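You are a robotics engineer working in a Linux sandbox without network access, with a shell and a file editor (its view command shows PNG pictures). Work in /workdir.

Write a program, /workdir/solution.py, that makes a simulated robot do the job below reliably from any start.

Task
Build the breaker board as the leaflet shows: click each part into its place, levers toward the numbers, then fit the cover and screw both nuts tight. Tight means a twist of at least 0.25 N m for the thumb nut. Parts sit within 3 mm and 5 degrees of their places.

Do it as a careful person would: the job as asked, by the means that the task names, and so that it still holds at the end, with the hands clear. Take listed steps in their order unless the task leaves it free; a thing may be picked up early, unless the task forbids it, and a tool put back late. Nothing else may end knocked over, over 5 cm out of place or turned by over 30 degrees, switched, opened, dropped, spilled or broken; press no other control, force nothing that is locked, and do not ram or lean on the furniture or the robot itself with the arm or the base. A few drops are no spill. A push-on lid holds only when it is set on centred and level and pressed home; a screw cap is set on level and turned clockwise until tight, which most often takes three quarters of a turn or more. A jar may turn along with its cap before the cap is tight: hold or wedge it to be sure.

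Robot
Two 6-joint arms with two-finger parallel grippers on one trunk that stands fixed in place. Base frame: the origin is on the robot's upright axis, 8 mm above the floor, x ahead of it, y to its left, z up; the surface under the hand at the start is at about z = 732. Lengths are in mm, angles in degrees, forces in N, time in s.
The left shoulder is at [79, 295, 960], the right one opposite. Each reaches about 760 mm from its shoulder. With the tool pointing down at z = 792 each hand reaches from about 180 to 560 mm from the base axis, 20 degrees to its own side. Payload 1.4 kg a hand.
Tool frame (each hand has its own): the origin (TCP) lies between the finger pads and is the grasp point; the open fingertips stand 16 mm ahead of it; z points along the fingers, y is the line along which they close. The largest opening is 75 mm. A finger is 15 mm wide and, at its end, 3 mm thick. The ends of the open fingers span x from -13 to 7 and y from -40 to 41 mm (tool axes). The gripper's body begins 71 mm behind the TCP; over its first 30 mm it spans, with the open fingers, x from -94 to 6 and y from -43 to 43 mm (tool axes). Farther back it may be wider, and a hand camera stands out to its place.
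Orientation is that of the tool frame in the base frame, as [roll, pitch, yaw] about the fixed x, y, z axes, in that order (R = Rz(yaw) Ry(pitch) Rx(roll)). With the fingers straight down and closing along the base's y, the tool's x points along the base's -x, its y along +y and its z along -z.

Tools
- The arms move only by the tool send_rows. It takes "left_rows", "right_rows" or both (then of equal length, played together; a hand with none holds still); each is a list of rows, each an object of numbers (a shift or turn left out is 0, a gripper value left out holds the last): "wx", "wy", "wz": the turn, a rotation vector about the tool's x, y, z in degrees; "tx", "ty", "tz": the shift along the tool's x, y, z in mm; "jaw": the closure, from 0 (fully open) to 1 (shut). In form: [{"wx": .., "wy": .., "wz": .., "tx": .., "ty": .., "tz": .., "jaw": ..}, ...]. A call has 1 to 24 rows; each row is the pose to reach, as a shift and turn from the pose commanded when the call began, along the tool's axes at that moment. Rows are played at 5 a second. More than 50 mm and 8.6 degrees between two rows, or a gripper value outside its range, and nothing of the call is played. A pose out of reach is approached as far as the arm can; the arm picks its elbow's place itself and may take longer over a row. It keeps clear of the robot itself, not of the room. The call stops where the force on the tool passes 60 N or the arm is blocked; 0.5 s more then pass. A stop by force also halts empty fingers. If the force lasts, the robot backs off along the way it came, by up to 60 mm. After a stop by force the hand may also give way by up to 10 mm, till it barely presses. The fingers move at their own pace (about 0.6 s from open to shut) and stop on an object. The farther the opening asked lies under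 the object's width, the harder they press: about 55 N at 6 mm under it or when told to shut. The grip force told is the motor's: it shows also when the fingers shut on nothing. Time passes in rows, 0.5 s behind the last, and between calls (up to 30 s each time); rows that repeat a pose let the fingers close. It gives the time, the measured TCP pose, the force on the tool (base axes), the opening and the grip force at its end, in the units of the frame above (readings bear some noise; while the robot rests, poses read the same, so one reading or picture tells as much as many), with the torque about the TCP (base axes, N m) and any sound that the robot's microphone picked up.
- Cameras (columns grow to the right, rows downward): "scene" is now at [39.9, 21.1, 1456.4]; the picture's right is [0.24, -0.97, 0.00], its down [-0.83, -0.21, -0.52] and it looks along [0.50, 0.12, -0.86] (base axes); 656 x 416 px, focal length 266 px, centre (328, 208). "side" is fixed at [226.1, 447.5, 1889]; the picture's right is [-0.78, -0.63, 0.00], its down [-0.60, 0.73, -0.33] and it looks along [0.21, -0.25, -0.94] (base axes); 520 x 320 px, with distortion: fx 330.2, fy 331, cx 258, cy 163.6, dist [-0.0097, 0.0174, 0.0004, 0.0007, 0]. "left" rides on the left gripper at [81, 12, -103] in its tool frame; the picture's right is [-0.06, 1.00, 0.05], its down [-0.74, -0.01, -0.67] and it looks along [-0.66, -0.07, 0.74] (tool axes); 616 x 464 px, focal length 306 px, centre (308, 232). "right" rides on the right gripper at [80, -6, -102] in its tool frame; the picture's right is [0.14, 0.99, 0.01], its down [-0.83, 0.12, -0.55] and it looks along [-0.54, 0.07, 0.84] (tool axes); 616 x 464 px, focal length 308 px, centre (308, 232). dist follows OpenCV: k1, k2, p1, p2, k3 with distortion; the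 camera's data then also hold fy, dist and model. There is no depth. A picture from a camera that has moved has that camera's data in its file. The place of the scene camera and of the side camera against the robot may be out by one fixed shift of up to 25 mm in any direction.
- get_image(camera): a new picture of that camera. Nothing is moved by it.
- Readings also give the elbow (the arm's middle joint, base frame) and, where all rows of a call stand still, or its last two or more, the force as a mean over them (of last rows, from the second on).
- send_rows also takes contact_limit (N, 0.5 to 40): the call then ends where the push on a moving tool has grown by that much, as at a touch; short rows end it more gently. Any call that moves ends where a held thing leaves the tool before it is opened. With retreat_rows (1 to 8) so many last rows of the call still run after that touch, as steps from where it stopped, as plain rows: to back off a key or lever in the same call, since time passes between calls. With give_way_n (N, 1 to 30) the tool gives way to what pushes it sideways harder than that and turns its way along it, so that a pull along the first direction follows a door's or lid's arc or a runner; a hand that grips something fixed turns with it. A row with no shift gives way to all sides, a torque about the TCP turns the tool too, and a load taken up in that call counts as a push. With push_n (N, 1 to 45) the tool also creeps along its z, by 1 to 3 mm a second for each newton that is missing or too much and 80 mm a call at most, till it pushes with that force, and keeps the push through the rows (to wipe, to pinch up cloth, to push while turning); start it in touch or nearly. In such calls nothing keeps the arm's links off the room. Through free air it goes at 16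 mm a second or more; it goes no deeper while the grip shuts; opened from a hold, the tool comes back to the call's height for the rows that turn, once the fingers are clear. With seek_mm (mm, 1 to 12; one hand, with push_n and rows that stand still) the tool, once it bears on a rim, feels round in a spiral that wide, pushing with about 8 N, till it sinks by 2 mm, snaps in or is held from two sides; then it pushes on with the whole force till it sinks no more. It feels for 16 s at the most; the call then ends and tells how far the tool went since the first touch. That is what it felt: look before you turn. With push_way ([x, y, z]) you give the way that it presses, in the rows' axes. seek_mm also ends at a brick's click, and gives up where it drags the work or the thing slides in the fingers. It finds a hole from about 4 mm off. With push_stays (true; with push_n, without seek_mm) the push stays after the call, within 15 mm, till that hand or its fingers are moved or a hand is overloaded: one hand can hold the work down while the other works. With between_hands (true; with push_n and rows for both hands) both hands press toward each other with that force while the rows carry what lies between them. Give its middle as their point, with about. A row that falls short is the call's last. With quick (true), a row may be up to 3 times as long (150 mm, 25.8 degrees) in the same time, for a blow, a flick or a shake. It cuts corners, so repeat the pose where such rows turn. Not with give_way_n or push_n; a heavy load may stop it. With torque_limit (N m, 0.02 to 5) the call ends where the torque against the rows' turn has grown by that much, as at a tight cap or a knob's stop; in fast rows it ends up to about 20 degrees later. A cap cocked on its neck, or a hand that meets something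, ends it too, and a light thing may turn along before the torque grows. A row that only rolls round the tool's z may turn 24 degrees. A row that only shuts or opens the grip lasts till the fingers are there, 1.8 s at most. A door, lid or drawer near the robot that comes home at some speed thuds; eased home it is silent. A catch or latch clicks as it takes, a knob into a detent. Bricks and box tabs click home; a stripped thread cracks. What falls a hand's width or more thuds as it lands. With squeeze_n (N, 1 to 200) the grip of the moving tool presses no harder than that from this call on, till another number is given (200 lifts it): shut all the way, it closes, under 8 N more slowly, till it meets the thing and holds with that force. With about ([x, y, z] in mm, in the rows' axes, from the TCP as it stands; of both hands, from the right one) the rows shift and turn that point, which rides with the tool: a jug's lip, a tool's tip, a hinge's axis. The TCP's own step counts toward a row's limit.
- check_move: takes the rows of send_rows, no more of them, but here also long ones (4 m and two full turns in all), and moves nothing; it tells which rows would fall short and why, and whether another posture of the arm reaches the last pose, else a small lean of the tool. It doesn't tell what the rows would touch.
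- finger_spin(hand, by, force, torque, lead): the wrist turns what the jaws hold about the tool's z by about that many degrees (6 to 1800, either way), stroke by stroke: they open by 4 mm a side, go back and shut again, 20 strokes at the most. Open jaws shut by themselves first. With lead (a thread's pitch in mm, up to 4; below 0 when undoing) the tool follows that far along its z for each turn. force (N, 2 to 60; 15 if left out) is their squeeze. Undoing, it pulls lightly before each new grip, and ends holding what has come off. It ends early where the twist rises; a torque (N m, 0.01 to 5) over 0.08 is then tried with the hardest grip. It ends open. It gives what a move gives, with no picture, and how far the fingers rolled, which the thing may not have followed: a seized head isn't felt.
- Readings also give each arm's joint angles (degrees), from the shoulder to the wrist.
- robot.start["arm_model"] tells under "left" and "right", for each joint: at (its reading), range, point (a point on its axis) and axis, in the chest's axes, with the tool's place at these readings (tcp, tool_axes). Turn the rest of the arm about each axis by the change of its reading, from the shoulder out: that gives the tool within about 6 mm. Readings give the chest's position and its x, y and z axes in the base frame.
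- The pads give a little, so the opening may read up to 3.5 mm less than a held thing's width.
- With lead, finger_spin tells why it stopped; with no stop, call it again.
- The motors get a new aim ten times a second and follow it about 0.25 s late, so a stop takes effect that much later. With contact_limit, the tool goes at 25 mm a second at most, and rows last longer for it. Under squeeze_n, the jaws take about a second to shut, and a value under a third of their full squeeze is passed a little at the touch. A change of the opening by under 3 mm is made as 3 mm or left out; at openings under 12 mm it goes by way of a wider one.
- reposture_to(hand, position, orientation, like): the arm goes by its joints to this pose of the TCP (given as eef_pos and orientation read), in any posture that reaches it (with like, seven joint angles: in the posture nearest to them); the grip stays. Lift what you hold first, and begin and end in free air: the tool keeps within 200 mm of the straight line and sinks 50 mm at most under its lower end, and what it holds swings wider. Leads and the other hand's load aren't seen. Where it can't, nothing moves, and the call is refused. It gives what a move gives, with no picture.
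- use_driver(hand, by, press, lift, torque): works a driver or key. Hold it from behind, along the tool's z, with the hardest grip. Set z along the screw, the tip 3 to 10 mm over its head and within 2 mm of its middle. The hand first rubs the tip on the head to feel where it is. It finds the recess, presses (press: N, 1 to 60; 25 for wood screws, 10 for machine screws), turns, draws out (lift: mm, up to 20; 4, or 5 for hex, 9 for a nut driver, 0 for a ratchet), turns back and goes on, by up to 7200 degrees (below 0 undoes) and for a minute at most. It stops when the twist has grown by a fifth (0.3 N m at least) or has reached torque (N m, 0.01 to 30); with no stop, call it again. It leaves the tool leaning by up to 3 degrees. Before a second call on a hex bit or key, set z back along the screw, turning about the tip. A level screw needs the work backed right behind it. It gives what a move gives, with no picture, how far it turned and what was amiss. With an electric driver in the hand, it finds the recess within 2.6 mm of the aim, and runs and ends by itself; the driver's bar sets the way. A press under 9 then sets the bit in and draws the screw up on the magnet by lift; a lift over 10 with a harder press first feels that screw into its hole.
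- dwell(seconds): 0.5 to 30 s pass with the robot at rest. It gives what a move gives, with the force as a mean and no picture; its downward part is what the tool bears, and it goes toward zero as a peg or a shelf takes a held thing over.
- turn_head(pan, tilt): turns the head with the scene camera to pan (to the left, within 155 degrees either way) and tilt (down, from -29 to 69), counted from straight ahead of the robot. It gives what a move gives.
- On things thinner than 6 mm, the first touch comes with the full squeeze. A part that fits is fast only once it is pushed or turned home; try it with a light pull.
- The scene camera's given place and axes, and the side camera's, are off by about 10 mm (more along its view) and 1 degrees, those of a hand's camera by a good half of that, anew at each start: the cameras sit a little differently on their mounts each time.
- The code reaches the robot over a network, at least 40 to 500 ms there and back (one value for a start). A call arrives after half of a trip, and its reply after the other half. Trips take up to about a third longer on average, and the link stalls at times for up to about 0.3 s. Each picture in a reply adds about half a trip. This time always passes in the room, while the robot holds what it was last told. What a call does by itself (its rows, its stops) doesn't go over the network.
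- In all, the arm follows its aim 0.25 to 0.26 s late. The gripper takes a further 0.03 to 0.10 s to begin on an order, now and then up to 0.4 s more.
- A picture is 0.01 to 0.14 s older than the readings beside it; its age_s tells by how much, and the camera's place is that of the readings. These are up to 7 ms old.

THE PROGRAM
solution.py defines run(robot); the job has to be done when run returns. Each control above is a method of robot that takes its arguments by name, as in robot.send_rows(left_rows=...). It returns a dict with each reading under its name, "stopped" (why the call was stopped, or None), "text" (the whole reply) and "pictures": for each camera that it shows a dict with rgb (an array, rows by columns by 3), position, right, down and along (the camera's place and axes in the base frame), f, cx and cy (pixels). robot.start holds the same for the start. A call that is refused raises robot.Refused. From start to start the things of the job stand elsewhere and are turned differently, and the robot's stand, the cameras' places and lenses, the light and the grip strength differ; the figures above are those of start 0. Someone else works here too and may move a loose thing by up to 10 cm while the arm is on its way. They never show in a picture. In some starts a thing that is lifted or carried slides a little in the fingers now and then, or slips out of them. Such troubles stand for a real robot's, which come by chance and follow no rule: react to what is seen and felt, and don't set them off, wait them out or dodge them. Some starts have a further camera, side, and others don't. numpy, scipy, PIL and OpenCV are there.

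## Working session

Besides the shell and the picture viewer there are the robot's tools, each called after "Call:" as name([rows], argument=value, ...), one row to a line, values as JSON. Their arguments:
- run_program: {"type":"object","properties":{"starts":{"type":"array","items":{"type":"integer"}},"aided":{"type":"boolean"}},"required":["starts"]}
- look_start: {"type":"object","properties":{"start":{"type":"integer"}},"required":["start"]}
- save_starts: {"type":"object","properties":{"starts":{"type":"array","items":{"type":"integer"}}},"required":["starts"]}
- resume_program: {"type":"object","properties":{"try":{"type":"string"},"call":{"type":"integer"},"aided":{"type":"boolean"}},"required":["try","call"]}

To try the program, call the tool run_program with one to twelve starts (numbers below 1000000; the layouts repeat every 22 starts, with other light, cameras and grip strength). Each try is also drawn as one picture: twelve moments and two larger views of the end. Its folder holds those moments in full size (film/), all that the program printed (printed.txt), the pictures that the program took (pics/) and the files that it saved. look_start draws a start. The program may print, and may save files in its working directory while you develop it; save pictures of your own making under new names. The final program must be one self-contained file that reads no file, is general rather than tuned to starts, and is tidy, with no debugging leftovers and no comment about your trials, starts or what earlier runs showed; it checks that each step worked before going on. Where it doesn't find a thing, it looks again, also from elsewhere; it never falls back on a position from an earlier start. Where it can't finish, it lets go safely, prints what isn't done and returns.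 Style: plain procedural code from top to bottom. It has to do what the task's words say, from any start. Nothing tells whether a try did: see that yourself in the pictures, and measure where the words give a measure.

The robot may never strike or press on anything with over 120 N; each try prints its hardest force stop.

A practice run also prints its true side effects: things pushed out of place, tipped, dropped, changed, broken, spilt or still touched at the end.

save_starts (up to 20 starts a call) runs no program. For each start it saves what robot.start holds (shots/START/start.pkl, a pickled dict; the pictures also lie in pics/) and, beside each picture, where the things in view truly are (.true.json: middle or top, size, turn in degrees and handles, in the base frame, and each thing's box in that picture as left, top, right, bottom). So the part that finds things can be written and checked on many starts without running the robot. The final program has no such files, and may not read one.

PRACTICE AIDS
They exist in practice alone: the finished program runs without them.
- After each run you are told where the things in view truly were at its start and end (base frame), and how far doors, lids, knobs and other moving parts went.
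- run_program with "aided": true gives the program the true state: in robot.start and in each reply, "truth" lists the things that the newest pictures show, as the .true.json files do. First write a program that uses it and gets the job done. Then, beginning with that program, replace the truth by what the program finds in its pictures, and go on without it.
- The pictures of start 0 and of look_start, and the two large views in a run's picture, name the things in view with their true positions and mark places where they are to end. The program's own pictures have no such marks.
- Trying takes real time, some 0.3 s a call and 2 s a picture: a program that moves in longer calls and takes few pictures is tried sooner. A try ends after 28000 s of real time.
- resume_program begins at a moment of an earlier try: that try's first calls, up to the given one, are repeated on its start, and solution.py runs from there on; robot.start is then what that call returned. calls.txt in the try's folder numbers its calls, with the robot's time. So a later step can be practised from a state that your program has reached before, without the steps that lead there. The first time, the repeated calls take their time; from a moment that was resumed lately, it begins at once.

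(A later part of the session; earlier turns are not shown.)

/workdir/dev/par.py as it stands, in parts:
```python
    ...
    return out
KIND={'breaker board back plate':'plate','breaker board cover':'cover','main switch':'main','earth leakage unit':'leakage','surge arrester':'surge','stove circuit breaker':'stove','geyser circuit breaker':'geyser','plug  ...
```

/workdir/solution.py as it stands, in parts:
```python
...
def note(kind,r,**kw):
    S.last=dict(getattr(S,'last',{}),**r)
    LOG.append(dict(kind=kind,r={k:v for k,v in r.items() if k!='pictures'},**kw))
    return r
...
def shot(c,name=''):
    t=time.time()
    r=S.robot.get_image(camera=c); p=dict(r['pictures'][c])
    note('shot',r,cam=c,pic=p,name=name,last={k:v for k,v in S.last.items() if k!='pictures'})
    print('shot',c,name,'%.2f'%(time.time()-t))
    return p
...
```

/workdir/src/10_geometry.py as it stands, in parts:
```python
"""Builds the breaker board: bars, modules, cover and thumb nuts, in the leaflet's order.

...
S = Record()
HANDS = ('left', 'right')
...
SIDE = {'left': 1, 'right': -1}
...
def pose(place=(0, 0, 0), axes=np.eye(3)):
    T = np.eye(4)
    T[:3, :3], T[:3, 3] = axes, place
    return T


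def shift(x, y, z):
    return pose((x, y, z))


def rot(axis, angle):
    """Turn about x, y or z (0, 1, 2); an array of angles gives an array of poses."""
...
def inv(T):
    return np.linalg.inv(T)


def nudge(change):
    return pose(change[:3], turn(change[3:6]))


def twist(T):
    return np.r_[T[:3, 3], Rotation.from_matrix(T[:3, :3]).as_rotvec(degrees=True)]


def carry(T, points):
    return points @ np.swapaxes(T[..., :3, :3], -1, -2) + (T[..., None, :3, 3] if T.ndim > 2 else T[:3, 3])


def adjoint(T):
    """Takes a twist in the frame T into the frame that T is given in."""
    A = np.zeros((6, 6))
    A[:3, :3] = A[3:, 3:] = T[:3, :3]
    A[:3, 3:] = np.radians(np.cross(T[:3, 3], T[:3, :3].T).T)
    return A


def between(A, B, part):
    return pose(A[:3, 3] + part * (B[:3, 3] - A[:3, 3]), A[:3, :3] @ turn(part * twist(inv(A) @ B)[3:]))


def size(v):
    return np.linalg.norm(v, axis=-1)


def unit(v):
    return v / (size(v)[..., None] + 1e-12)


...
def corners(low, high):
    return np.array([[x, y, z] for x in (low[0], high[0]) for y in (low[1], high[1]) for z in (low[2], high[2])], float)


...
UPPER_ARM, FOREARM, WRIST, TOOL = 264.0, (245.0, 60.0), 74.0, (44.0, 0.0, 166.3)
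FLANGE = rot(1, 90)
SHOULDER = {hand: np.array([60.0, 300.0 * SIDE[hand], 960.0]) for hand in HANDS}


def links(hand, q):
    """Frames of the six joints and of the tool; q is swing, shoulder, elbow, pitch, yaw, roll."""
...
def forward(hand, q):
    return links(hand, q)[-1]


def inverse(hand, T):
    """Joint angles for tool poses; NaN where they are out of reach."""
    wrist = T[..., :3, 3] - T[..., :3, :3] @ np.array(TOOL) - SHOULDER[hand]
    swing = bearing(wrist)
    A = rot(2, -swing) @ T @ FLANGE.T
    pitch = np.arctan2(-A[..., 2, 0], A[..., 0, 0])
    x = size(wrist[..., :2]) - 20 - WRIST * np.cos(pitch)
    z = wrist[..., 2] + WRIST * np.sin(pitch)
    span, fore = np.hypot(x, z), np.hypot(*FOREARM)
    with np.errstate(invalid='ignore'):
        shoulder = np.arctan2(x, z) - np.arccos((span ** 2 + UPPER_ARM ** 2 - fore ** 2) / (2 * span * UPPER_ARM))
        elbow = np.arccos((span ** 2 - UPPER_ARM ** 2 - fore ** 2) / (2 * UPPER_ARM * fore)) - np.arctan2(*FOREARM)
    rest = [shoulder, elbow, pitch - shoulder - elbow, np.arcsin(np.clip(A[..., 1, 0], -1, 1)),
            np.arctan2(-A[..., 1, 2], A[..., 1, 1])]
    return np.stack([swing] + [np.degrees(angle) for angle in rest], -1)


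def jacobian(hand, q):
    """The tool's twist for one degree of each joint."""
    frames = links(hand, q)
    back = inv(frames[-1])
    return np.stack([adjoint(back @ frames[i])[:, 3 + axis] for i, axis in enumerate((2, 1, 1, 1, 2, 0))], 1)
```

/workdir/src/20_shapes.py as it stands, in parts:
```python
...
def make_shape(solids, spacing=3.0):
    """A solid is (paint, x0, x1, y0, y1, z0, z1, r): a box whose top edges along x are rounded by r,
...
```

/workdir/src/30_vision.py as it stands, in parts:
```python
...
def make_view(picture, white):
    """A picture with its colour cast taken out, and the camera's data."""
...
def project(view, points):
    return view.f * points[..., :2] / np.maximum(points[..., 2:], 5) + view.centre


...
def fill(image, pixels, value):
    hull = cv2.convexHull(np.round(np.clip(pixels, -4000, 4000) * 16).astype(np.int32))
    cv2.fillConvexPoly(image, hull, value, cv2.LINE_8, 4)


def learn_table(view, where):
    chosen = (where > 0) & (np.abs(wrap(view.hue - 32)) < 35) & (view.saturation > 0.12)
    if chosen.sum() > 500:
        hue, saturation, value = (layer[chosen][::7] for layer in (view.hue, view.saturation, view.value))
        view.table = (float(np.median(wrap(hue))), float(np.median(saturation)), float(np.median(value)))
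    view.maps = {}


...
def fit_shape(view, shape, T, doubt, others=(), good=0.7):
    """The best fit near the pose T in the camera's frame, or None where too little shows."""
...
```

View /workdir/v/map0.png

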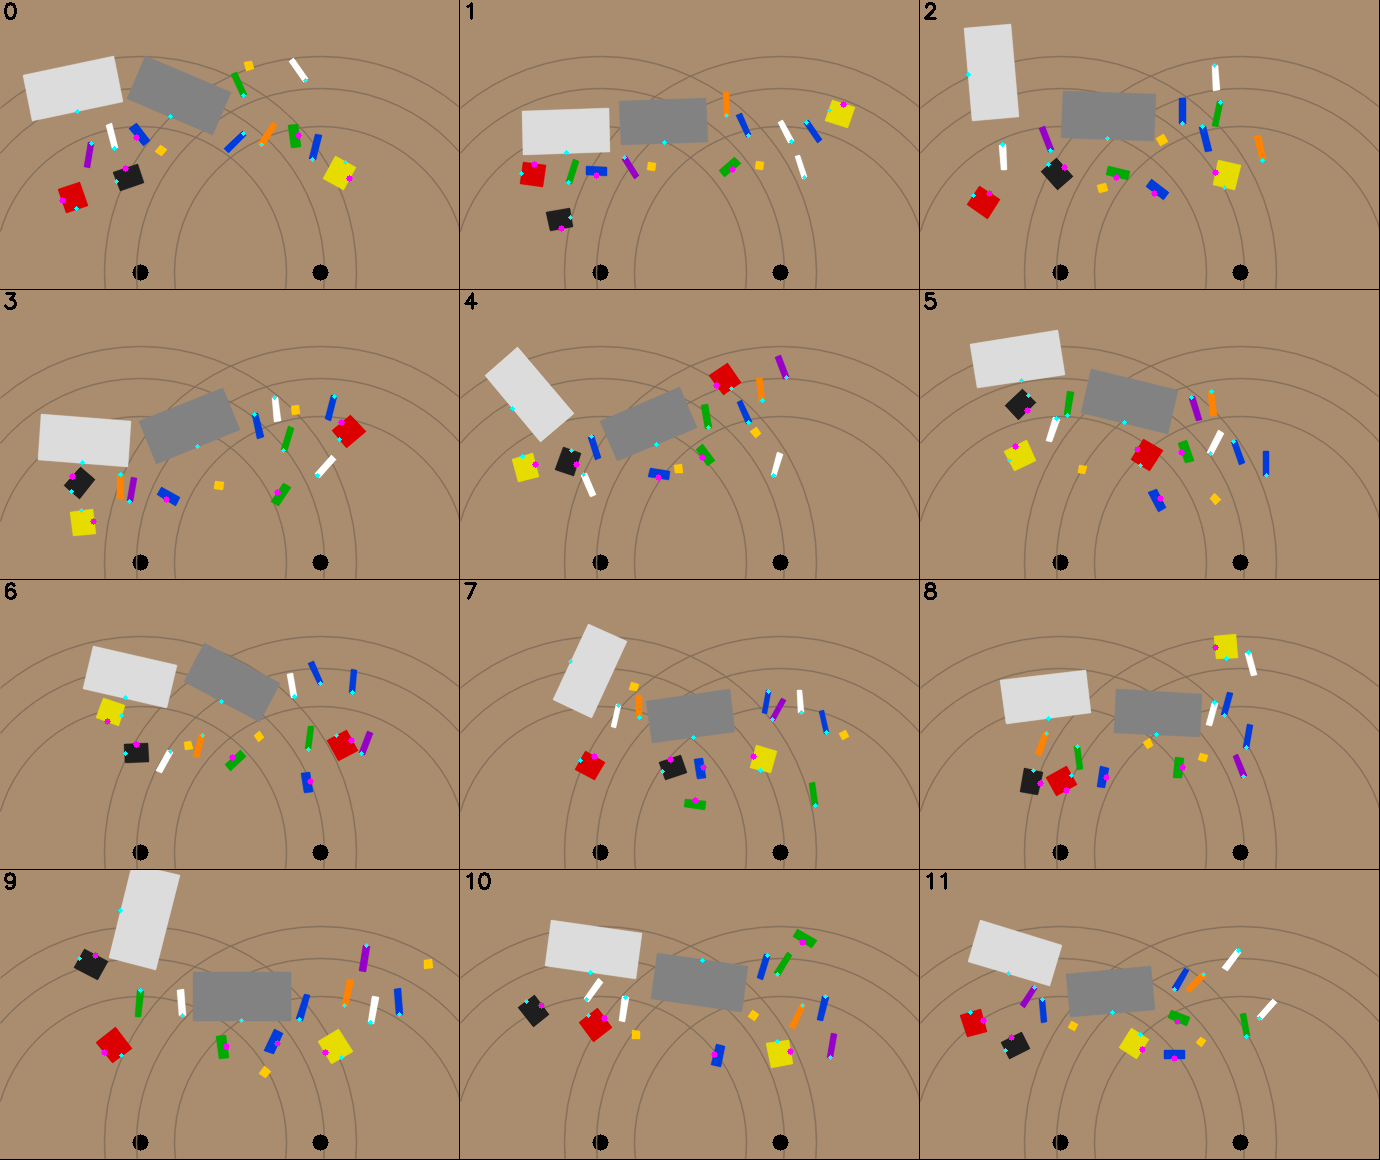

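View /workdir/v/map1.png

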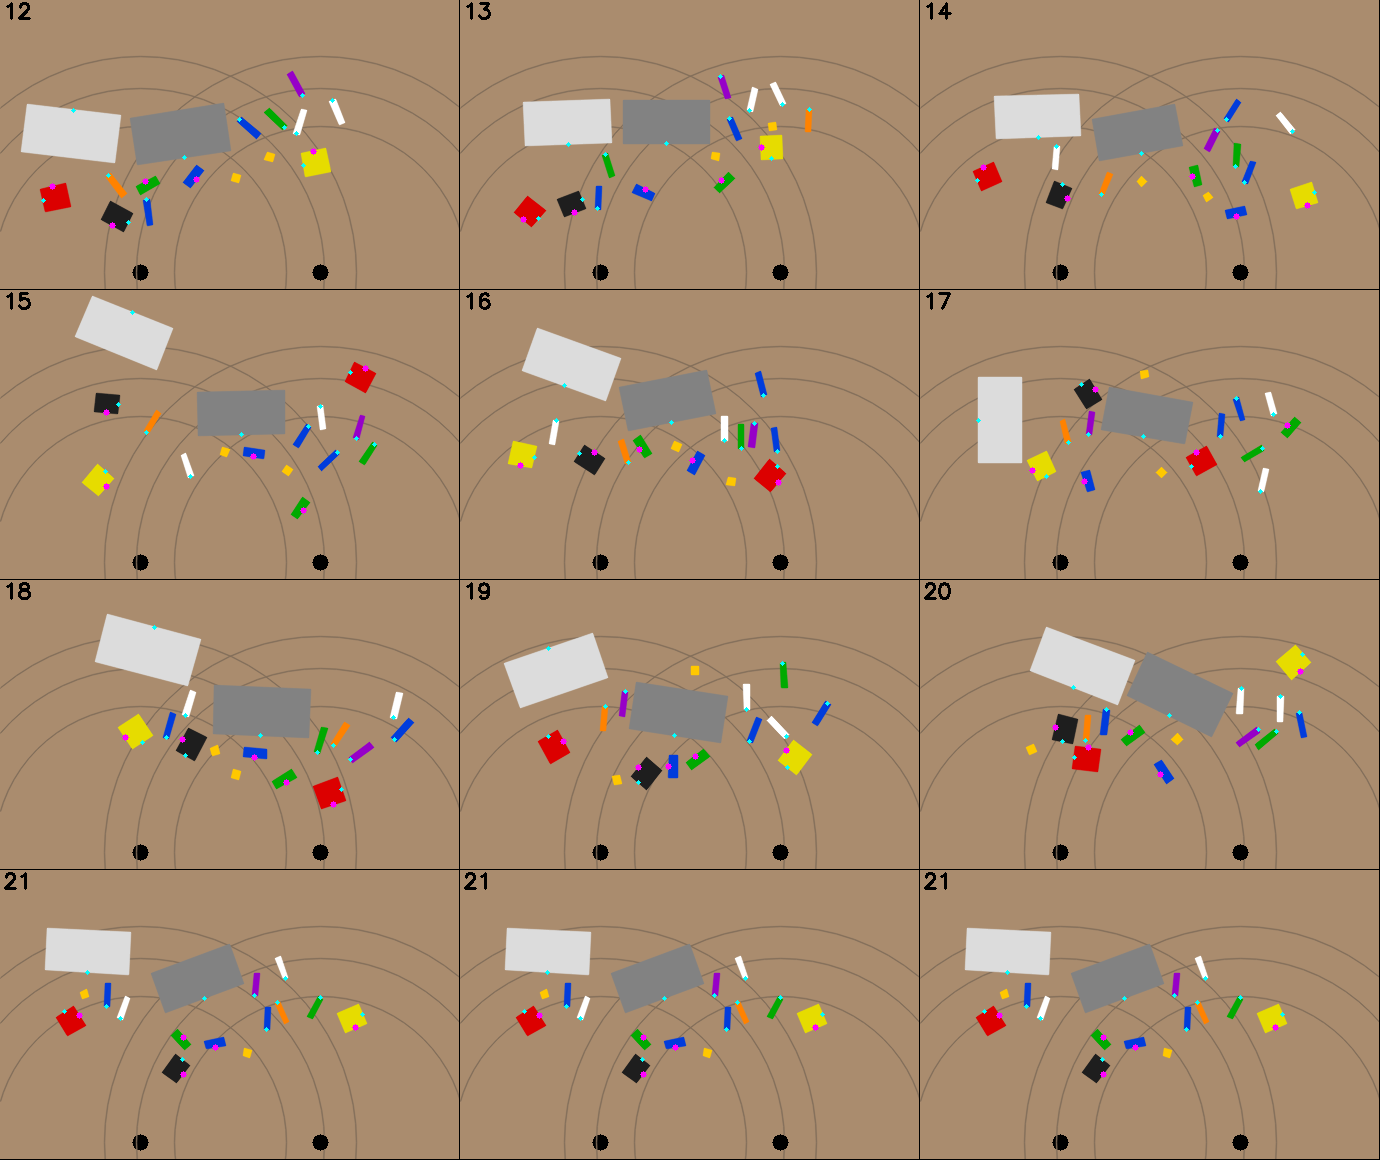

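```bash
cd /workdir && python3 - <<'E'
s=open('src/10_geometry.py').read()
s=s.replace('''"""Joint angles for tool poses; NaN where they are out of reach."""''','''"""Joint angles for tool poses; the arm is stretched where they are out of reach."""''')
s=s.replace('''    with np.errstate(invalid='ignore'):
        shoulder = np.arctan2(x, z) - np.arccos((span ** 2 + UPPER_ARM ** 2 - fore ** 2) / (2 * span * UPPER_ARM))
        elbow = np.arccos((span ** 2 - UPPER_ARM ** 2 - fore ** 2) / (2 * UPPER_ARM * fore)) - np.arctan2(*FOREARM)
''','''    span = np.clip(span, 30, UPPER_ARM + fore - 0.01)
    shoulder = np.arctan2(x, z) - np.arccos((span ** 2 + UPPER_ARM ** 2 - fore ** 2) / (2 * span * UPPER_ARM))
    elbow = np.arccos((span ** 2 - UPPER_ARM ** 2 - fore ** 2) / (2 * UPPER_ARM * fore)) - np.arctan2(*FOREARM)
''')
s=s.replace('''FLANGE = rot(1, 90)
''','''FLANGE = rot(1, 90)
JOINT_AXES = (2, 1, 1, 1, 2, 0)
MASSES = ((1, 1.5, (0, 0, 132)), (2, 1.0, (122, 0, 55)), (3, 0.47, (50, 0, 50)), (4, 0.4, (0, 0, 0)), (5, 0.75, (70, 0, 0)))
''').replace('enumerate((2, 1, 1, 1, 2, 0))','enumerate(JOINT_AXES)')
s=s.rstrip('\n')+'''


def weight_torques(hand, q):
    """About what the arm's own weight puts on each joint, in N m."""
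    frames, torques = links(hand, q), np.zeros(6)
    for link, mass, centre in MASSES:
        place = carry(frames[link], np.array(centre))
        for i, axis in enumerate(JOINT_AXES[:link + 1]):
            lever = place - frames[i][:3, 3]
            torques[i] += 0.00981 * mass * (lever[0] * frames[i][1, axis] - lever[1] * frames[i][0, axis])
    return torques


def tool_down(place, heading=0.0, tilt=0.0):
    """A tool pose with the fingers down, then tilted toward the heading."""
    return pose(place) @ rot(2, heading) @ rot(1, 180 - tilt)


'''
open('src/10_geometry.py','w').write(s)
E
cat > src/25_parts.py <<'E'
# ---------------------------------------------------------------- the kit, at its usual size

RAIL_Y, PLATE_TOP, STUD_X, SOCKET_X, SOCKET_Y, COVER_TOP = -12.0, 5.8, 136.0, 60.0, 50.0, 49.7
NOSE_TOP, BAR_TOP, STUD_TOP, NUT_TOP = 64.3, 27.9, 71.0, 15.0
MODULES = {'main switch': ('red', 18.7), 'earth leakage unit': ('yellow', 18.7), 'surge arrester': ('purple', 8.8),
           'stove breaker': ('orange', 8.8), 'geyser breaker': ('green', 8.8), 'plug breaker': ('blue', 8.8),
           'light breaker': ('white', 8.8), 'blanking module': ('black', 8.8)}
BARS = {'neutral bar': 'blue', 'earth bar': 'green'}


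def plate_solids():
    top = PLATE_TOP - 0.2
    solids = [('slate', -150, 150, -75, 75, 0, top, 0), ('white', -120.2, 120.2, -65.6, -54.4, top, top + 0.1, 0),
              ('steel', -126.2, 126.2, RAIL_Y - 17.4, RAIL_Y + 17.4, top, 13.2, 1.6)]
    for k in (-1, 1):
        solids += [('black', x - 0.5, x + 0.5, RAIL_Y + 22 * k, RAIL_Y + 38 * k, top, 16.7, 0)
                   for x in (-120, -80, *range(-40, 121, 20))]
        solids += [('black', -140, 140, 67.9 * k, 71.2 * k, top, 7.5, 0), ('black', -140, 140, 67.8 * k, 68.4 * k, 7.5, 11.4, 0)]
        solids += [('steel', k * STUD_X - r, k * STUD_X + r, RAIL_Y - r, RAIL_Y + r, low, high, ROUND)
                   for r, low, high in ((5.5, top, 52.6), (2.1, 52.6, STUD_TOP))]
        x, y = k * SOCKET_X, SOCKET_Y
        for j in (-1, 1):
            for out, low, high in ((0, top, 9.1), (2.25, 9.1, 11.4)):
                solids += [('black', x - 35.5 - out, x + 35.5 + out, y + j * (6.45 + out), y + j * 9.3, low, high, 0),
                           ('black', x + j * (35.5 + out), x + j * 38.3, y - 9.3, y + 9.3, low, high, 0)]
    return solids


def module_solids(paint, w):
    solids = [('grey', -w, w, -40, 40, 6.2, 44, 0), ('grey', -w, w, -40, -18, 0, 6.2, 0), ('grey', -w, w, 18, 40, 0, 6.2, 0),
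              (paint, -w - 0.15, w + 0.15, -22.5, 22.5, 44, NOSE_TOP, 3.4)]
    if paint != 'black':
        solids += [('black' if paint == 'white' else paint, 3.3 - w, w - 3.3, -13.8, -8.1, NOSE_TOP, 73, 1),
                   ('black', 2 - w, w - 2, -15, -3, NOSE_TOP, NOSE_TOP + 0.1, 0),
                   ('white', 0.5 - w, w - 0.5, 6.8, 15.3, NOSE_TOP, NOSE_TOP + 0.1, 0)]
    return solids


def cover_solids():
    top, under, near, far = COVER_TOP, COVER_TOP - 2.7, RAIL_Y - 23.6, RAIL_Y + 23.6
    solids = [('white', -150, 150, far, 75, under, top, 0), ('white', -150, 150, -75, near, under, top, 0),
              ('white', -44, 44, 30.5, 43.2, top, 68, 1.5)]
    for k in (-1, 1):
        solids += [('white', 120.9 * k, 150 * k, near, far, under, top, 0), ('white', -150, 150, 72 * k, 75 * k, 0, under, 0),
                   ('white', 147 * k, 150 * k, -72, 72, 0, under, 0),
                   ('black', k * STUD_X - 3.7, k * STUD_X + 3.7, RAIL_Y - 3.7, RAIL_Y + 3.7, top, top + 0.1, ROUND)]
    for paint, first, last in (('red', 1, 2), ('yellow', 3, 4), ('purple', 5, 5), ('orange', 6, 6), ('green', 7, 7),
                               ('blue', 8, 8), ('blue', 9, 9), ('black', 12, 12)):
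        solids.append((paint, 20 * first - 139.2, 20 * last - 120.8, -44.2, -40, top, top + 0.1, 0))
    return solids


def make_shapes():
    shapes = {kind: make_shape(module_solids(*look)) for kind, look in MODULES.items()}
    for kind, paint in BARS.items():
        shapes[kind] = make_shape([(paint, -35, 35, -5.7, 5.7, 0, 19.8, 0), ('brass', -32.1, 32.1, -3.6, 3.6, 19.8, BAR_TOP, 0)], 2.5)
    shapes['plate'], shapes['cover'] = make_shape(plate_solids(), 5.0), make_shape(cover_solids(), 4.0)
    shapes['nut'] = make_shape([('brass', -11.45, 11.45, -11.45, 11.45, 0, NUT_TOP, ROUND),
                                ('black', -2.7, 2.7, -2.7, 2.7, NUT_TOP, NUT_TOP + 0.1, ROUND)])
    return shapes


def finger_shape(gap):
    """The open fingers' outline as the hand's own camera sees it."""
    lines = (((7, 2.9, 16), (7, 7.7, -10.9), (0, 1, 0), 10), ((7, 7.7, -10.9), (7, 15.6, -30), (0, 1, 0), 14),
             ((7, 0.05, 16), (-5.8, 0.05, 16), (0, -1, 1), 4), ((-5.8, 0.05, 16), (-36.8, 1.35, -20), (0, -1, 0), 16),
             ((7, 0.05, 16), (7, 2.9, 16), (0, 0, 1), 3))
    rows = []
    for mirror in ([1, 1, 1], [1, -1, 1]):
        for a, b, out, count in lines:
            a, b = ((np.array(end) + [0, gap / 2, 0]) * mirror for end in (a, b))
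            rows += [np.r_[a + (b - a) * (i + 1) / (count + 1), unit(b - a), 0, 0, 0, np.multiply(out, mirror), 0, 0]
                     for i in range(count)]
    return Record(edges=np.array(rows), low=None, paint=[PAINTS.index('black'), 0])


def gripper_hulls(gap):
    """Convex pieces that cover the fingers and the gripper's body."""
    tip = [(x, y, z) for z, back, thick in ((16, -6, 3), (-11, -30, 8)) for x in (back, 7) for y in (0, thick)]
    middle = [(x, y, z) for z, back, thick in ((-11, -30, 8), (-37, -64, 19)) for x in (back, 7) for y in (0, thick)]
    root = [(x, y, z) for z, back, thick in ((-37, -64, 19), (-46, -96, 26), (-70, -96, 30)) for x in (back, 8) for y in (-1, thick)]
    return [(np.array(piece) + [0, gap / 2, 0]) * [1, k, 1] for piece in (tip, middle, root) for k in (-1, 1)] + [
        corners((-96, -50, -90), (9, 50, -53))]


E
cat > src/40_estimate.py <<'E'
# ---------------------------------------------------------------- one joint estimate of arms, cameras and things
# A frame is a pose together with the slopes of its twist against all unknowns.

DRIFT = np.array([1.2, 1.2, 1.2, 0.3, 0.3, 0.3])
FIT_FLOOR = np.diag([0.15, 0.15, 0.15, 0.06, 0.06, 0.06]) ** 2


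def add_unknown(value, doubts):
    known = len(S.doubt)
    item = Record(value=value, at=np.arange(known, known + len(doubts)))
    S.doubt = np.pad(S.doubt, (0, len(doubts)))
    S.doubt[item.at, item.at] = np.square(doubts)
    S.unknowns.append(item)
    return item


def add_doubt(item, doubt):
    S.doubt[np.ix_(item.at, item.at)] += doubt


def fade(item, part):
    S.doubt[item.at] *= part
    S.doubt[:, item.at] *= part


def spread(T, doubts):
    """The covariance of independent doubts along the axes of the frame T."""
    root = adjoint(T) * doubts
    return root @ root.T


def chain(frame, T, item=None):
    slopes = adjoint(inv(T)) @ frame[1]
    if item is not None:
        slopes[:, item.at] += np.eye(6)
    return frame[0] @ T, slopes


def relative(first, second):
    T = inv(first[0]) @ second[0]
    return T, second[1] - adjoint(inv(T)) @ first[1]


def doubt_of(frame):
    return frame[1] @ S.doubt @ frame[1].T


def bend_terms(hand, q):
    """How offsets and sag under the arm's weight add to the joints' readings."""
    return np.c_[np.eye(6), np.diag(weight_torques(hand, q) - [0, 7, 5, 0, 0, 0])[:, 1:5]]


def true_tool(hand, q):
    arm = S.arms[hand]
    return forward(hand, q + bend_terms(hand, q) @ arm.bend.value) @ arm.drift.value


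def joints_for(hand, T):
    """The readings at which the tool truly has the pose T."""
    arm = S.arms[hand]
    q = inverse(hand, T @ inv(arm.drift.value))
    return q - bend_terms(hand, q - bend_terms(hand, q) @ arm.bend.value) @ arm.bend.value


def tool_of(hand):
    return true_tool(hand, S.arms[hand].q)


def frame_of(name):
    """The frame of the table, of a hand's tool or of a thing."""
    slopes = np.zeros((6, len(S.doubt)))
    if not isinstance(name, str):
        return chain(frame_of(name.parent), name.place.value, name.place)
    if name == 'table':
        slopes[2, S.table.at] = 1
        return shift(0, 0, table_z()), slopes
    arm = S.arms[name]
    slopes[:, arm.bend.at] = jacobian(name, arm.q) @ bend_terms(name, arm.q)
    slopes[:, arm.drift.at] = np.eye(6)
    return tool_of(name), slopes


def table_z():
    return float(S.table.value[0])


def pose_of(name):
    if not isinstance(name, str):
        return pose_of(name.parent) @ name.place.value
    return shift(0, 0, table_z()) if name == 'table' else tool_of(name)


def middle_of(thing):
    return carry(pose_of(thing), thing.shape.middle * S.scale)


def seen_from(view, name):
    """A frame in the camera's; a kit that is larger than thought seems nearer."""
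    mount = S.arms[view.hand].mount
    T, slopes = relative(chain(frame_of(view.hand), view.bracket @ mount.value, mount), frame_of(name))
    if not isinstance(name, str):
        slopes[:3, S.size.at[0]] = -T[:3, 3] @ T[:3, :3] / S.scale
    return T, slopes


def camera_of(view):
    return true_tool(view.hand, view.q) @ view.bracket @ S.arms[view.hand].mount.value


def learn(slopes, weight, pull, floor=0.0):
    """A Kalman step for a measurement that is given by its weight matrix and its pull."""
    lever = S.doubt @ slopes.T
    gain = lever @ inv(np.eye(len(slopes)) + weight @ (slopes @ lever + floor))
    S.doubt -= gain @ weight @ lever.T
    S.doubt = (S.doubt + S.doubt.T) / 2
    change = gain @ pull
    for item in S.unknowns:
        item.value = item.value @ nudge(change[item.at]) if item.value.ndim == 2 else item.value + change[item.at]
    S.scale = float(S.size.value[0])


def learn_fit(frame, fit, trust=1.0):
    learn(frame[1], trust * fit.H, trust * (fit.H @ twist(inv(frame[0]) @ fit.T) + fit.g), FIT_FLOOR)


def note_travel(arm, q):
    """What the arm's model misses changes as the arm moves."""
    way = size(q - arm.q)
    kept = np.exp(-way / 60 - 0.025 * min(way, 1))
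    fade(arm.drift, kept)
    add_doubt(arm.drift, np.diag((1 - kept ** 2) * DRIFT ** 2))
    arm.drift.value = nudge(kept * twist(arm.drift.value))
    arm.q = q


def level_doubt(thing, T, along, turning, upward=0.05, tipping=0.05):
    """Doubt about a thing at the pose T that lies mostly in the level."""
    return spread(pose(thing.shape.middle * S.scale, T[:3, :3].T), [along, along, upward, tipping, tipping, turning])


def assign(thing, parent, T, doubt):
    """Starts a thing's estimate anew, at the pose T on its parent."""
    thing.parent, thing.place.value = parent, T
    fade(thing.place, 0)
    add_doubt(thing.place, doubt)


def add_thing(kind):
    thing = Record(number=len(S.things), kind=kind, shape=S.shapes[kind], parent=None, place=add_unknown(np.eye(4), np.ones(6)))
    S.things.append(thing)
    return thing


def known_things():
    return [thing for thing in S.things if thing.parent is not None]


# ---------------------------------------------------------------- looking

def take_view(hand, picture=None):
    arm = S.arms[hand]
    picture = picture or S.robot.get_image(camera=hand)['pictures'][hand]
    body = np.median(picture['rgb'][-24:, 150:450].reshape(-1, 3), 0) + 1.0
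    arm.casts.append(body / body.mean())
    view = make_view(picture, np.median(arm.casts[:12], 0))
    view.hand, view.q, view.bracket = hand, arm.q, inv(forward(hand, arm.q)) @ view.told
    mask_grippers(view)
    learn_table(view, view.free)
    return view


def mask_grippers(view):
    for hand in HANDS:
        T = inv(camera_of(view)) @ tool_of(hand)
        for hull in gripper_hulls(S.arms[hand].gap):
            points = carry(T, hull)
            if points[:, 2].min() > 5:
                fill(view.free, project(view, points), 0)
    margin = int(np.clip(5 + 8 * np.sqrt(S.doubt[(S.arms[view.hand].mount.at[0],) * 2]), 5, 35)) | 1
    view.free = cv2.erode(view.free, np.ones((margin, margin)))


def learn_mount(view):
    """Finds how the camera truly sits, by the hand's own open fingers."""
    bare = Record(**{**vars(view), 'free': np.ones_like(view.free)})
    frame, shape = seen_from(view, view.hand), finger_shape(S.arms[view.hand].gap)
    shape.edges[:, :3] /= S.scale
    fit = fit_shape(bare, shape, frame[0], doubt_of(frame) + 4 * FIT_FLOOR, good=0.9)
    if fit is not None and fit.match > 0.7:
        learn_fit(frame, fit, 0.5)
    return fit


def in_sight(view, T, shape):
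    points = carry(T, np.r_[shape.box, [shape.middle]] * S.scale)
    return ((points[:, 2] > 30) & (np.abs(project(view, points) - view.centre) < view.centre).all(1)).any()


def things_in_sight(view):
    back = inv(camera_of(view))
    placed = [(thing, back @ pose_of(thing)) for thing in known_things()]
    return [(thing, T) for thing, T in placed if thing.kind in ('plate', 'cover') or in_sight(view, T, thing.shape)]


def hiding(view, thing, T):
    """Shapes and poses of the other things that may stand before one at the pose T in the camera's frame."""
    def cone(shape, place):
        middle = carry(place, shape.middle * S.scale)
        return unit(middle), np.arcsin(min(1, S.scale * size(shape.box[0] - shape.middle) / size(middle)))
    way, width = cone(thing.shape, T)
    cones = [(other.shape, place, *cone(other.shape, place)) for other, place in things_in_sight(view) if other is not thing]
    return [(shape, place) for shape, place, to, half in cones if np.arccos(min(1, to @ way)) < width + half]


def match_thing(view, thing, extra=0.0):
    frame = seen_from(view, thing)
    return fit_shape(view, thing.shape, frame[0], 2 * doubt_of(frame) + 9 * FIT_FLOOR + extra, hiding(view, thing, frame[0]))


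def convincing(thing, fit):
    return fit is not None and fit.count > 12 and fit.match > 0.55 + 2 / fit.count and fit.strain < 25


def track(view, thing):
    """Refines the estimate by a thing that is where it was thought to be; tells whether it is."""
    fit = match_thing(view, thing)
    found = convincing(thing, fit)
    note_fit(view, thing, fit, found)  #DEV
    if found:
        learn_fit(seen_from(view, thing), fit, 0.4)
    return found


def look(hand, wanted=(), landmarks=2):
    """Takes a picture and refines the estimate by the wanted things and by a few more."""
    view = take_view(hand)
    near = sorted(things_in_sight(view), key=lambda item: size(item[1][:3, 3]) - 150 * (item[0].kind == 'plate'))
    for thing, _ in near[:landmarks + 3]:
        if landmarks and thing.kind != 'nut' and thing.parent not in HANDS and thing not in wanted:
            landmarks -= track(view, thing)
    view.found = [thing for thing in wanted if track(view, thing)]
    return view


E
cat > src/50_motion.py <<'E'
# ---------------------------------------------------------------- moving

def note_reply(reply):
    for hand, arm in S.arms.items():
        axes = Rotation.from_euler('xyz', reply[hand + '_orientation'], degrees=True).as_matrix()
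        note_travel(arm, inverse(hand, pose(reply[hand + '_eef_pos'], axes)))
        arm.gap, arm.force = reply[hand + '_finger_gap'], np.array(reply[hand + '_wrist_force'])
    S.reply = reply
    return reply


def friction(hand, q):
    """How far each joint trails its aim: the part that follows its motion, and the steady part."""
    load = weight_torques(hand, q)
    return (np.array([0.4, 1.55 + 0.15 * (max(load[1], 3) - 9), 1.1, 1.3, 1.25, 0.85]),
            np.array([0, -0.27, -0.2, 0, 0, 0]))


def play(aims, gaps=None, **options):
    """Plays rows of joint aims for one hand or both, with rows put in where a step is too long."""
    count = max(len(rows) for rows in aims.values())
    poses = {hand: [S.arms[hand].aim] for hand in aims}
    for i in range(count):
        steps = {hand: (poses[hand][-1], forward(hand, rows[min(i, len(rows) - 1)])) for hand, rows in aims.items()}
        changes = [twist(inv(A) @ B) for A, B in steps.values()]
        parts = 1 + int(max(max(size(change[:3]) / 49, size(change[3:]) / 8.4) for change in changes))
        for hand, (A, B) in steps.items():
            poses[hand] += [between(A, B, (k + 1) / parts) for k in range(parts)]
    for first in range(1, len(poses[hand]), 24):
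        rows = {}
        for hand in aims:
            back, jaw = inv(S.arms[hand].aim), {'jaw': float(1 - gaps[hand] / 75)} if gaps and hand in gaps else {}
            rows[hand + '_rows'] = [dict(zip(('tx', 'ty', 'tz', 'wx', 'wy', 'wz'), twist(back @ T).tolist()), **jaw)
                                    for T in poses[hand][first:first + 24]]
            S.arms[hand].aim = poses[hand][first:first + 24][-1]
        reply = note_reply(S.robot.send_rows(**rows, **options))
        if reply['stopped']:
            break
    return reply


def lead(hand, path):
    """Aims that run ahead of a path of joint angles by what friction holds back."""
    path = np.array([S.arms[hand].q, *path])
    aims = []
    for i in range(1, len(path)):
        drag, sag = friction(hand, path[i])
        way = path[min(i + 1, len(path) - 1)] - path[max(0, min(i - 1, len(path) - 3))]
        aims.append(path[i] + sag + drag * np.clip(way / 0.08, -1, 1))
    return aims


def line(hand, start, end, step):
    change = twist(inv(start) @ end)
    count = 1 + int(max(size(change[:3]) / step, size(change[3:]) / min(7, step / 3)))
    return [joints_for(hand, between(start, end, (i + 1) / count)) for i in range(count)]


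def swing(start, end):
    count = 1 + int(np.abs(end - start).max() / 6)
    return list(np.linspace(start, end, count + 1)[1:])


def glide(hand, T, step=15.0, gap=None, **options):
    return play({hand: lead(hand, line(hand, tool_of(hand), T, step))}, None if gap is None else {hand: gap}, **options)


def settle(hand, T, within=0.8, tries=6):
    """Creeps joint by joint till the tool rests at the pose T."""
    arm, goal = S.arms[hand], joints_for(hand, T)
    levers = size(jacobian(hand, goal)[:3].T) + 0.7
    drag, sag = friction(hand, goal)
    ahead = drag - 1.0 / levers.clip(4)
    for _ in range(tries):
        miss = twist(inv(tool_of(hand)) @ T)
        log('  settle', np.round(miss, 1), np.round(goal - arm.q, 2))  #DEV
        if size(miss[:3]) < within and size(miss[3:]) < within:
            return True
        error = goal - arm.q
        moving = np.abs(error) * levers > 0.45 * within
        play({hand: [np.where(moving, goal + np.sign(error) * ahead, arm.q) + sag]})
        left = (goal - arm.q) * np.sign(error)
        ahead = np.where(moving, np.where(left > 0, ahead + 0.6 * left, drag - 1.0 / levers.clip(4)), ahead)
    return False


E
cat > src/90_begin.py <<'E'
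def begin(robot):
    vars(S).clear()
    S.robot, S.random, S.shapes = robot, np.random.default_rng(1), make_shapes()
    S.doubt, S.unknowns, S.things, S.arms, S.scale = np.zeros((0, 0)), [], [], {}, 1.0
    S.size, S.table = add_unknown(np.array([1.0]), [0.05]), add_unknown(np.array([738.0]), [10.0])
    for hand in HANDS:
        start = pose(robot.start[hand + '_eef_pos'],
                     Rotation.from_euler('xyz', robot.start[hand + '_orientation'], degrees=True).as_matrix())
        S.arms[hand] = Record(aim=start, q=inverse(hand, start), casts=[], drift=add_unknown(np.eye(4), DRIFT),
                              bend=add_unknown(np.zeros(10), [1.0, 1.2, 1.5, 2.0, 2.0, 2.5, 0.15, 0.2, 0.5, 0.5]),
                              mount=add_unknown(np.eye(4), [3.5, 3.5, 8.0, 0.5, 0.5, 0.5]))
    note_reply(robot.start)


E
cat > dev/hooks.py <<'E'
import pickle, time, traceback
np.set_printoptions(precision=2, suppress=True, linewidth=200)
KIND={'breaker board back plate':'plate','breaker board cover':'cover','thumb nut':'nut'}
D=Record(t0=time.time(),f=None,calls=[],pics=0,n=0)
def kind_of(name): return KIND.get(name,name.replace(' circuit',''))
def log(*a):
    if D.f is None: D.f=open('log.txt','w')
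    print('[%d %.0f/%.0f]'%(D.n,getattr(S,'reply',{}).get('clock',0),time.time()-D.t0),*a,file=D.f,flush=True)
def truth_pose(t):
    k=kind_of(t['name']);sh=S.shapes[k]
    T=rot(2,t['yaw'])@(np.eye(4) if t['tilt']<45 else rot(0,90) if 'bar' in k else rot(2,180)@rot(1,-90))
    T[:3,3]=t['centre']-T[:3,:3]@sh.middle*S.scale;T[2,3]-=carry(T,sh.box*S.scale)[:,2].min();return T
def note_fit(view,thing,fit,found):
    if fit is None: log('    fit',D.pics,thing.kind,None);return
    log('    fit',D.pics,thing.kind,'OK' if found else 'no','m%.2f n%d s%.1f'%(fit.match,fit.count,fit.strain),np.round(twist(inv(seen_from(view,thing)[0])@fit.T),1))
    with open('fits.pkl','ab') as f: pickle.dump((D.pics,thing.kind,found,fit.edges.pixel.astype('f4'),fit.weight.astype('f2')),f)
class Spy:
    def __init__(s,r): s.r=r;s.start=r.start;s.Refused=r.Refused
    def __getattr__(s,name):
        def call(**k):
            r=getattr(s.r,name)(**k);D.n+=1
            if name=='get_image':
                D.pics+=1;D.truth=r.get('truth');p=r['pictures'][k['camera']]
                rec=dict(pic=D.pics,data={a:b for a,b in p.items() if a!='rgb'},truth=D.truth)
                cv2.imwrite('p%04d.jpg'%D.pics,p['rgb'][...,::-1],[cv2.IMWRITE_JPEG_QUALITY,97,cv2.IMWRITE_JPEG_SAMPLING_FACTOR,cv2.IMWRITE_JPEG_SAMPLING_FACTOR_444])
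                with open('p%04d.pkl'%D.pics,'wb') as f: pickle.dump((k['camera'],rec,{a:b for a,b in vars(S).items() if a not in('robot','shapes','reply','grips','views')}),f)
            else:
                with open('calls.pkl','ab') as f: pickle.dump(dict(n=D.n,name=name,args=k,reply={a:b for a,b in r.items() if a not in('pictures','truth')},aim={h:S.arms[h].aim for h in HANDS}),f)
            return r
        return call
def from_truth():
    for t in S.robot.start['truth']:
        thing=add_thing(kind_of(t['name']));T=truth_pose(t);assign(thing,'table',T,level_doubt(thing,T,1.5,1.5,.3))
def the(kind,i=0): return [t for t in S.things if t.kind==kind][i]
def brief(r):
    import re
    return ' | '.join(l for l in r['text'].split('\n') if l.strip() and not re.match(r'(clock|left_|right_|chest|head|truth)',l))[:700]


E
cat > dev/build.py <<'E'
import sys,glob,re
# build.py final | build.py <experiment file or ->
src=''.join(open(f).read().rstrip('\n')+'\n\n\n' for f in sorted(glob.glob('/workdir/src/*.py')))
if sys.argv[1]=='final': src=''.join(l for l in src.splitlines(True) if '#DEV' not in l).rstrip('\n')+'\n'
else: src+=open('/workdir/dev/hooks.py').read()+open(sys.argv[1]).read()
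compile(src,'solution.py','exec');open('/workdir/solution.py','w').write(src);print(len(src.splitlines()),'lines')
E
cat > dev/e1.py <<'E'
def goto(h,T,gap=None):
    return play({h:lead(h,swing(S.arms[h].q,joints_for(h,T)))},None if gap is None else {h:gap})
def st(h,tag):
    a=S.arms[h];T=tool_of(h);log(tag,'tip',np.round(carry(T,np.array([0,0,16.]))-[0,0,table_z()],1),'lag',np.round(inverse(h,a.aim)-a.q,2),'F',a.force,S.reply[h+'_torque'],'gap',a.gap,S.reply['stopped'])
def calib():
    for h in HANDS:
        s=SIDE[h]
        for p,yaw,tilt,gap in(([330,330*s,980],10*s,0,75),([330,200*s,960],-35*s,0,50),([430,250*s,900],-25*s,10,75)):
            goto(h,tool_down(p,yaw,tilt),gap);v=take_view(h);f=learn_mount(v);log('mount',f.match,twist(S.arms[h].mount.value));look(h,(),4)
        log(h,S.arms[h].bend.value,S.scale,table_z())
        goto(h,tool_down([300,350*s,950],0,0))
def run(robot):
    begin(Spy(robot));from_truth();calib()
    t=robot.start['truth'][0];log('true',t['size'][0]/300,t['foot_top_z'])
    h='left';z=table_z()+16;P=lambda d:tool_down([390,130,z+d],-27)
    goto(h,P(80),0);glide(h,P(10));settle(h,P(10));st(h,'above')
    log(brief(robot.check_move(left_rows=[dict(tz=900.)])))
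    log(brief(robot.check_move(left_rows=[dict(tz=0.)])))
    for d in(6,4,2,0,-2,-4,-8,-15,-25,-35,-50,-35,-20,-10,0,10):
        q=joints_for(h,P(d));drag,sag=friction(h,q);play({h:[q+sag+drag*np.clip((joints_for(h,P(d-5))-q)/.08,-1,1)]*3});st(h,d)
        if S.reply['stopped']: log(brief(S.reply))
    glide(h,P(20));settle(h,P(20));st(h,'up')
    r=glide(h,P(-40),5,contact_limit=8);st(h,'contact');log(brief(r))
    T=forward(h,joints_for(h,P(20)))
    try:
        r=note_reply(S.robot.reposture_to(hand=h,position=T[:3,3].tolist(),orientation=Rotation.from_matrix(T[:3,:3]).as_euler('xyz',degrees=True).tolist()));S.arms[h].aim=T;st(h,'repost');log(brief(r))
    except robot.Refused as e: log('refused',e);S.arms[h].aim=forward(h,S.arms[h].q)
    glide(h,P(3));settle(h,P(3));st(h,'low')
    r=play({h:[inverse(h,S.arms[h].aim)]*15},push_n=30);st(h,'push');log(brief(r))
    r=play({h:[inverse(h,S.arms[h].aim)]*3});st(h,'still');log(brief(r))
    glide(h,P(60));st(h,'up')
    T=forward(h,joints_for(h,P(100)))
    r=note_reply(S.robot.reposture_to(hand=h,position=T[:3,3].tolist(),orientation=Rotation.from_matrix(T[:3,:3]).as_euler('xyz',degrees=True).tolist()));S.arms[h].aim=T;st(h,'repost');log(brief(r))
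    pl=the('plate')
    G=lambda up:tool_down(carry(pose_of(pl),np.array([-STUD_X,RAIL_Y,35])*S.scale)+[0,0,up],-10,15)
    goto(h,G(100),40);look(h,[pl]);glide(h,G(0));settle(h,G(0));look(h,[pl]);settle(h,G(0))
    r=play({h:[S.arms[h].q]},{h:0},squeeze_n=30);st(h,'grip');log(brief(r))
    T=G(0)
    for d in(30,60,90):
        r=glide(h,shift(-d,0,0)@T,8);st(h,'pull');log(brief(r),(shift(-d,0,0)@T)[:3,3],tool_of(h)[:3,3])
    take_view(h)
    for d in(15,30,0):
        r=glide(h,shift(-90,0,d)@T,8);st(h,'lift');take_view(h)
    play({h:[S.arms[h].q]},{h:40});glide(h,shift(0,0,100)@tool_of(h))
E
python3 dev/build.py dev/e1.py
```

```text
977 lines
```

Call:
run_program(starts=[3], aided=true)

```text
start 3: the program ran to its end; ended at 102 s after 82 calls; force stops 0; side effects: none; picture: runs/007_start3/film.png
truly, at the start (base frame, mm): breaker board back plate middle [514.0, 135.0, 780.0], turned -68.0 degrees; breaker board cover middle [465.0, 485.0, 779.0], turned -94.0 degrees; main switch middle [496.0, -396.0, 764.0], turned 41.0 degrees; earth leakage unit middle [191.0, 490.0, 764.0], turned -83.0 degrees; surge arrester middle [302.0, 327.0, 781.0], turned -100.0 degrees; stove circuit breaker middle [311.0, 366.0, 781.0], turned 88.0 degrees; geyser circuit breaker middle [470.0, -192.0, 781.0], turned -108.0 degrees; plug circuit breaker middle [574.0, -337.0, 781.0], turned 76.0 degrees; plug circuit breaker middle [514.0, -92.0, 781.0], turned 104.0 degrees; light circuit breaker middle [378.0, -318.0, 781.0], turned -133.0 degrees; light circuit breaker middle [569.0, -154.0, 781.0], turned 96.0 degrees; blanking module middle [324.0, 501.0, 754.0], turned 50.0 degrees; neutral bar middle [279.0, 206.0, 751.0], turned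 -120.0 degrees; earth bar middle [285.0, -170.0, 751.0], turned 148.0 degrees; thumb nut middle [567.0, -217.0, 752.0], turned 8.0 degrees; thumb nut middle [316.0, 37.0, 752.0], turned 81.0 degrees
truly, at the end (base frame, mm): breaker board back plate middle [451.0, 152.0, 785.0], turned -54.0 degrees; breaker board cover middle [465.0, 485.0, 779.0], turned -94.0 degrees; main switch middle [496.0, -396.0, 764.0], turned 41.0 degrees; earth leakage unit middle [191.0, 490.0, 764.0], turned -83.0 degrees; surge arrester middle [302.0, 327.0, 781.0], turned -100.0 degrees; stove circuit breaker middle [311.0, 366.0, 781.0], turned 88.0 degrees; geyser circuit breaker middle [470.0, -192.0, 781.0], turned -108.0 degrees; plug circuit breaker middle [574.0, -337.0, 781.0], turned 76.0 degrees; plug circuit breaker middle [514.0, -92.0, 781.0], turned 104.0 degrees; light circuit breaker middle [378.0, -318.0, 781.0], turned -133.0 degrees; light circuit breaker middle [569.0, -154.0, 781.0], turned 96.0 degrees; blanking module middle [324.0, 501.0, 754.0], turned 50.0 degrees; neutral bar middle [279.0, 206.0, 751.0], turned -120.0 degrees; earth bar middle [285.0, -170.0, 751.0], turned 148.0 degrees; thumb nut middle [567.0, -217.0, 752.0], turned 8.0 degrees; thumb nut middle [316.0, 37.0, 752.0], turned 81.0 degrees
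```

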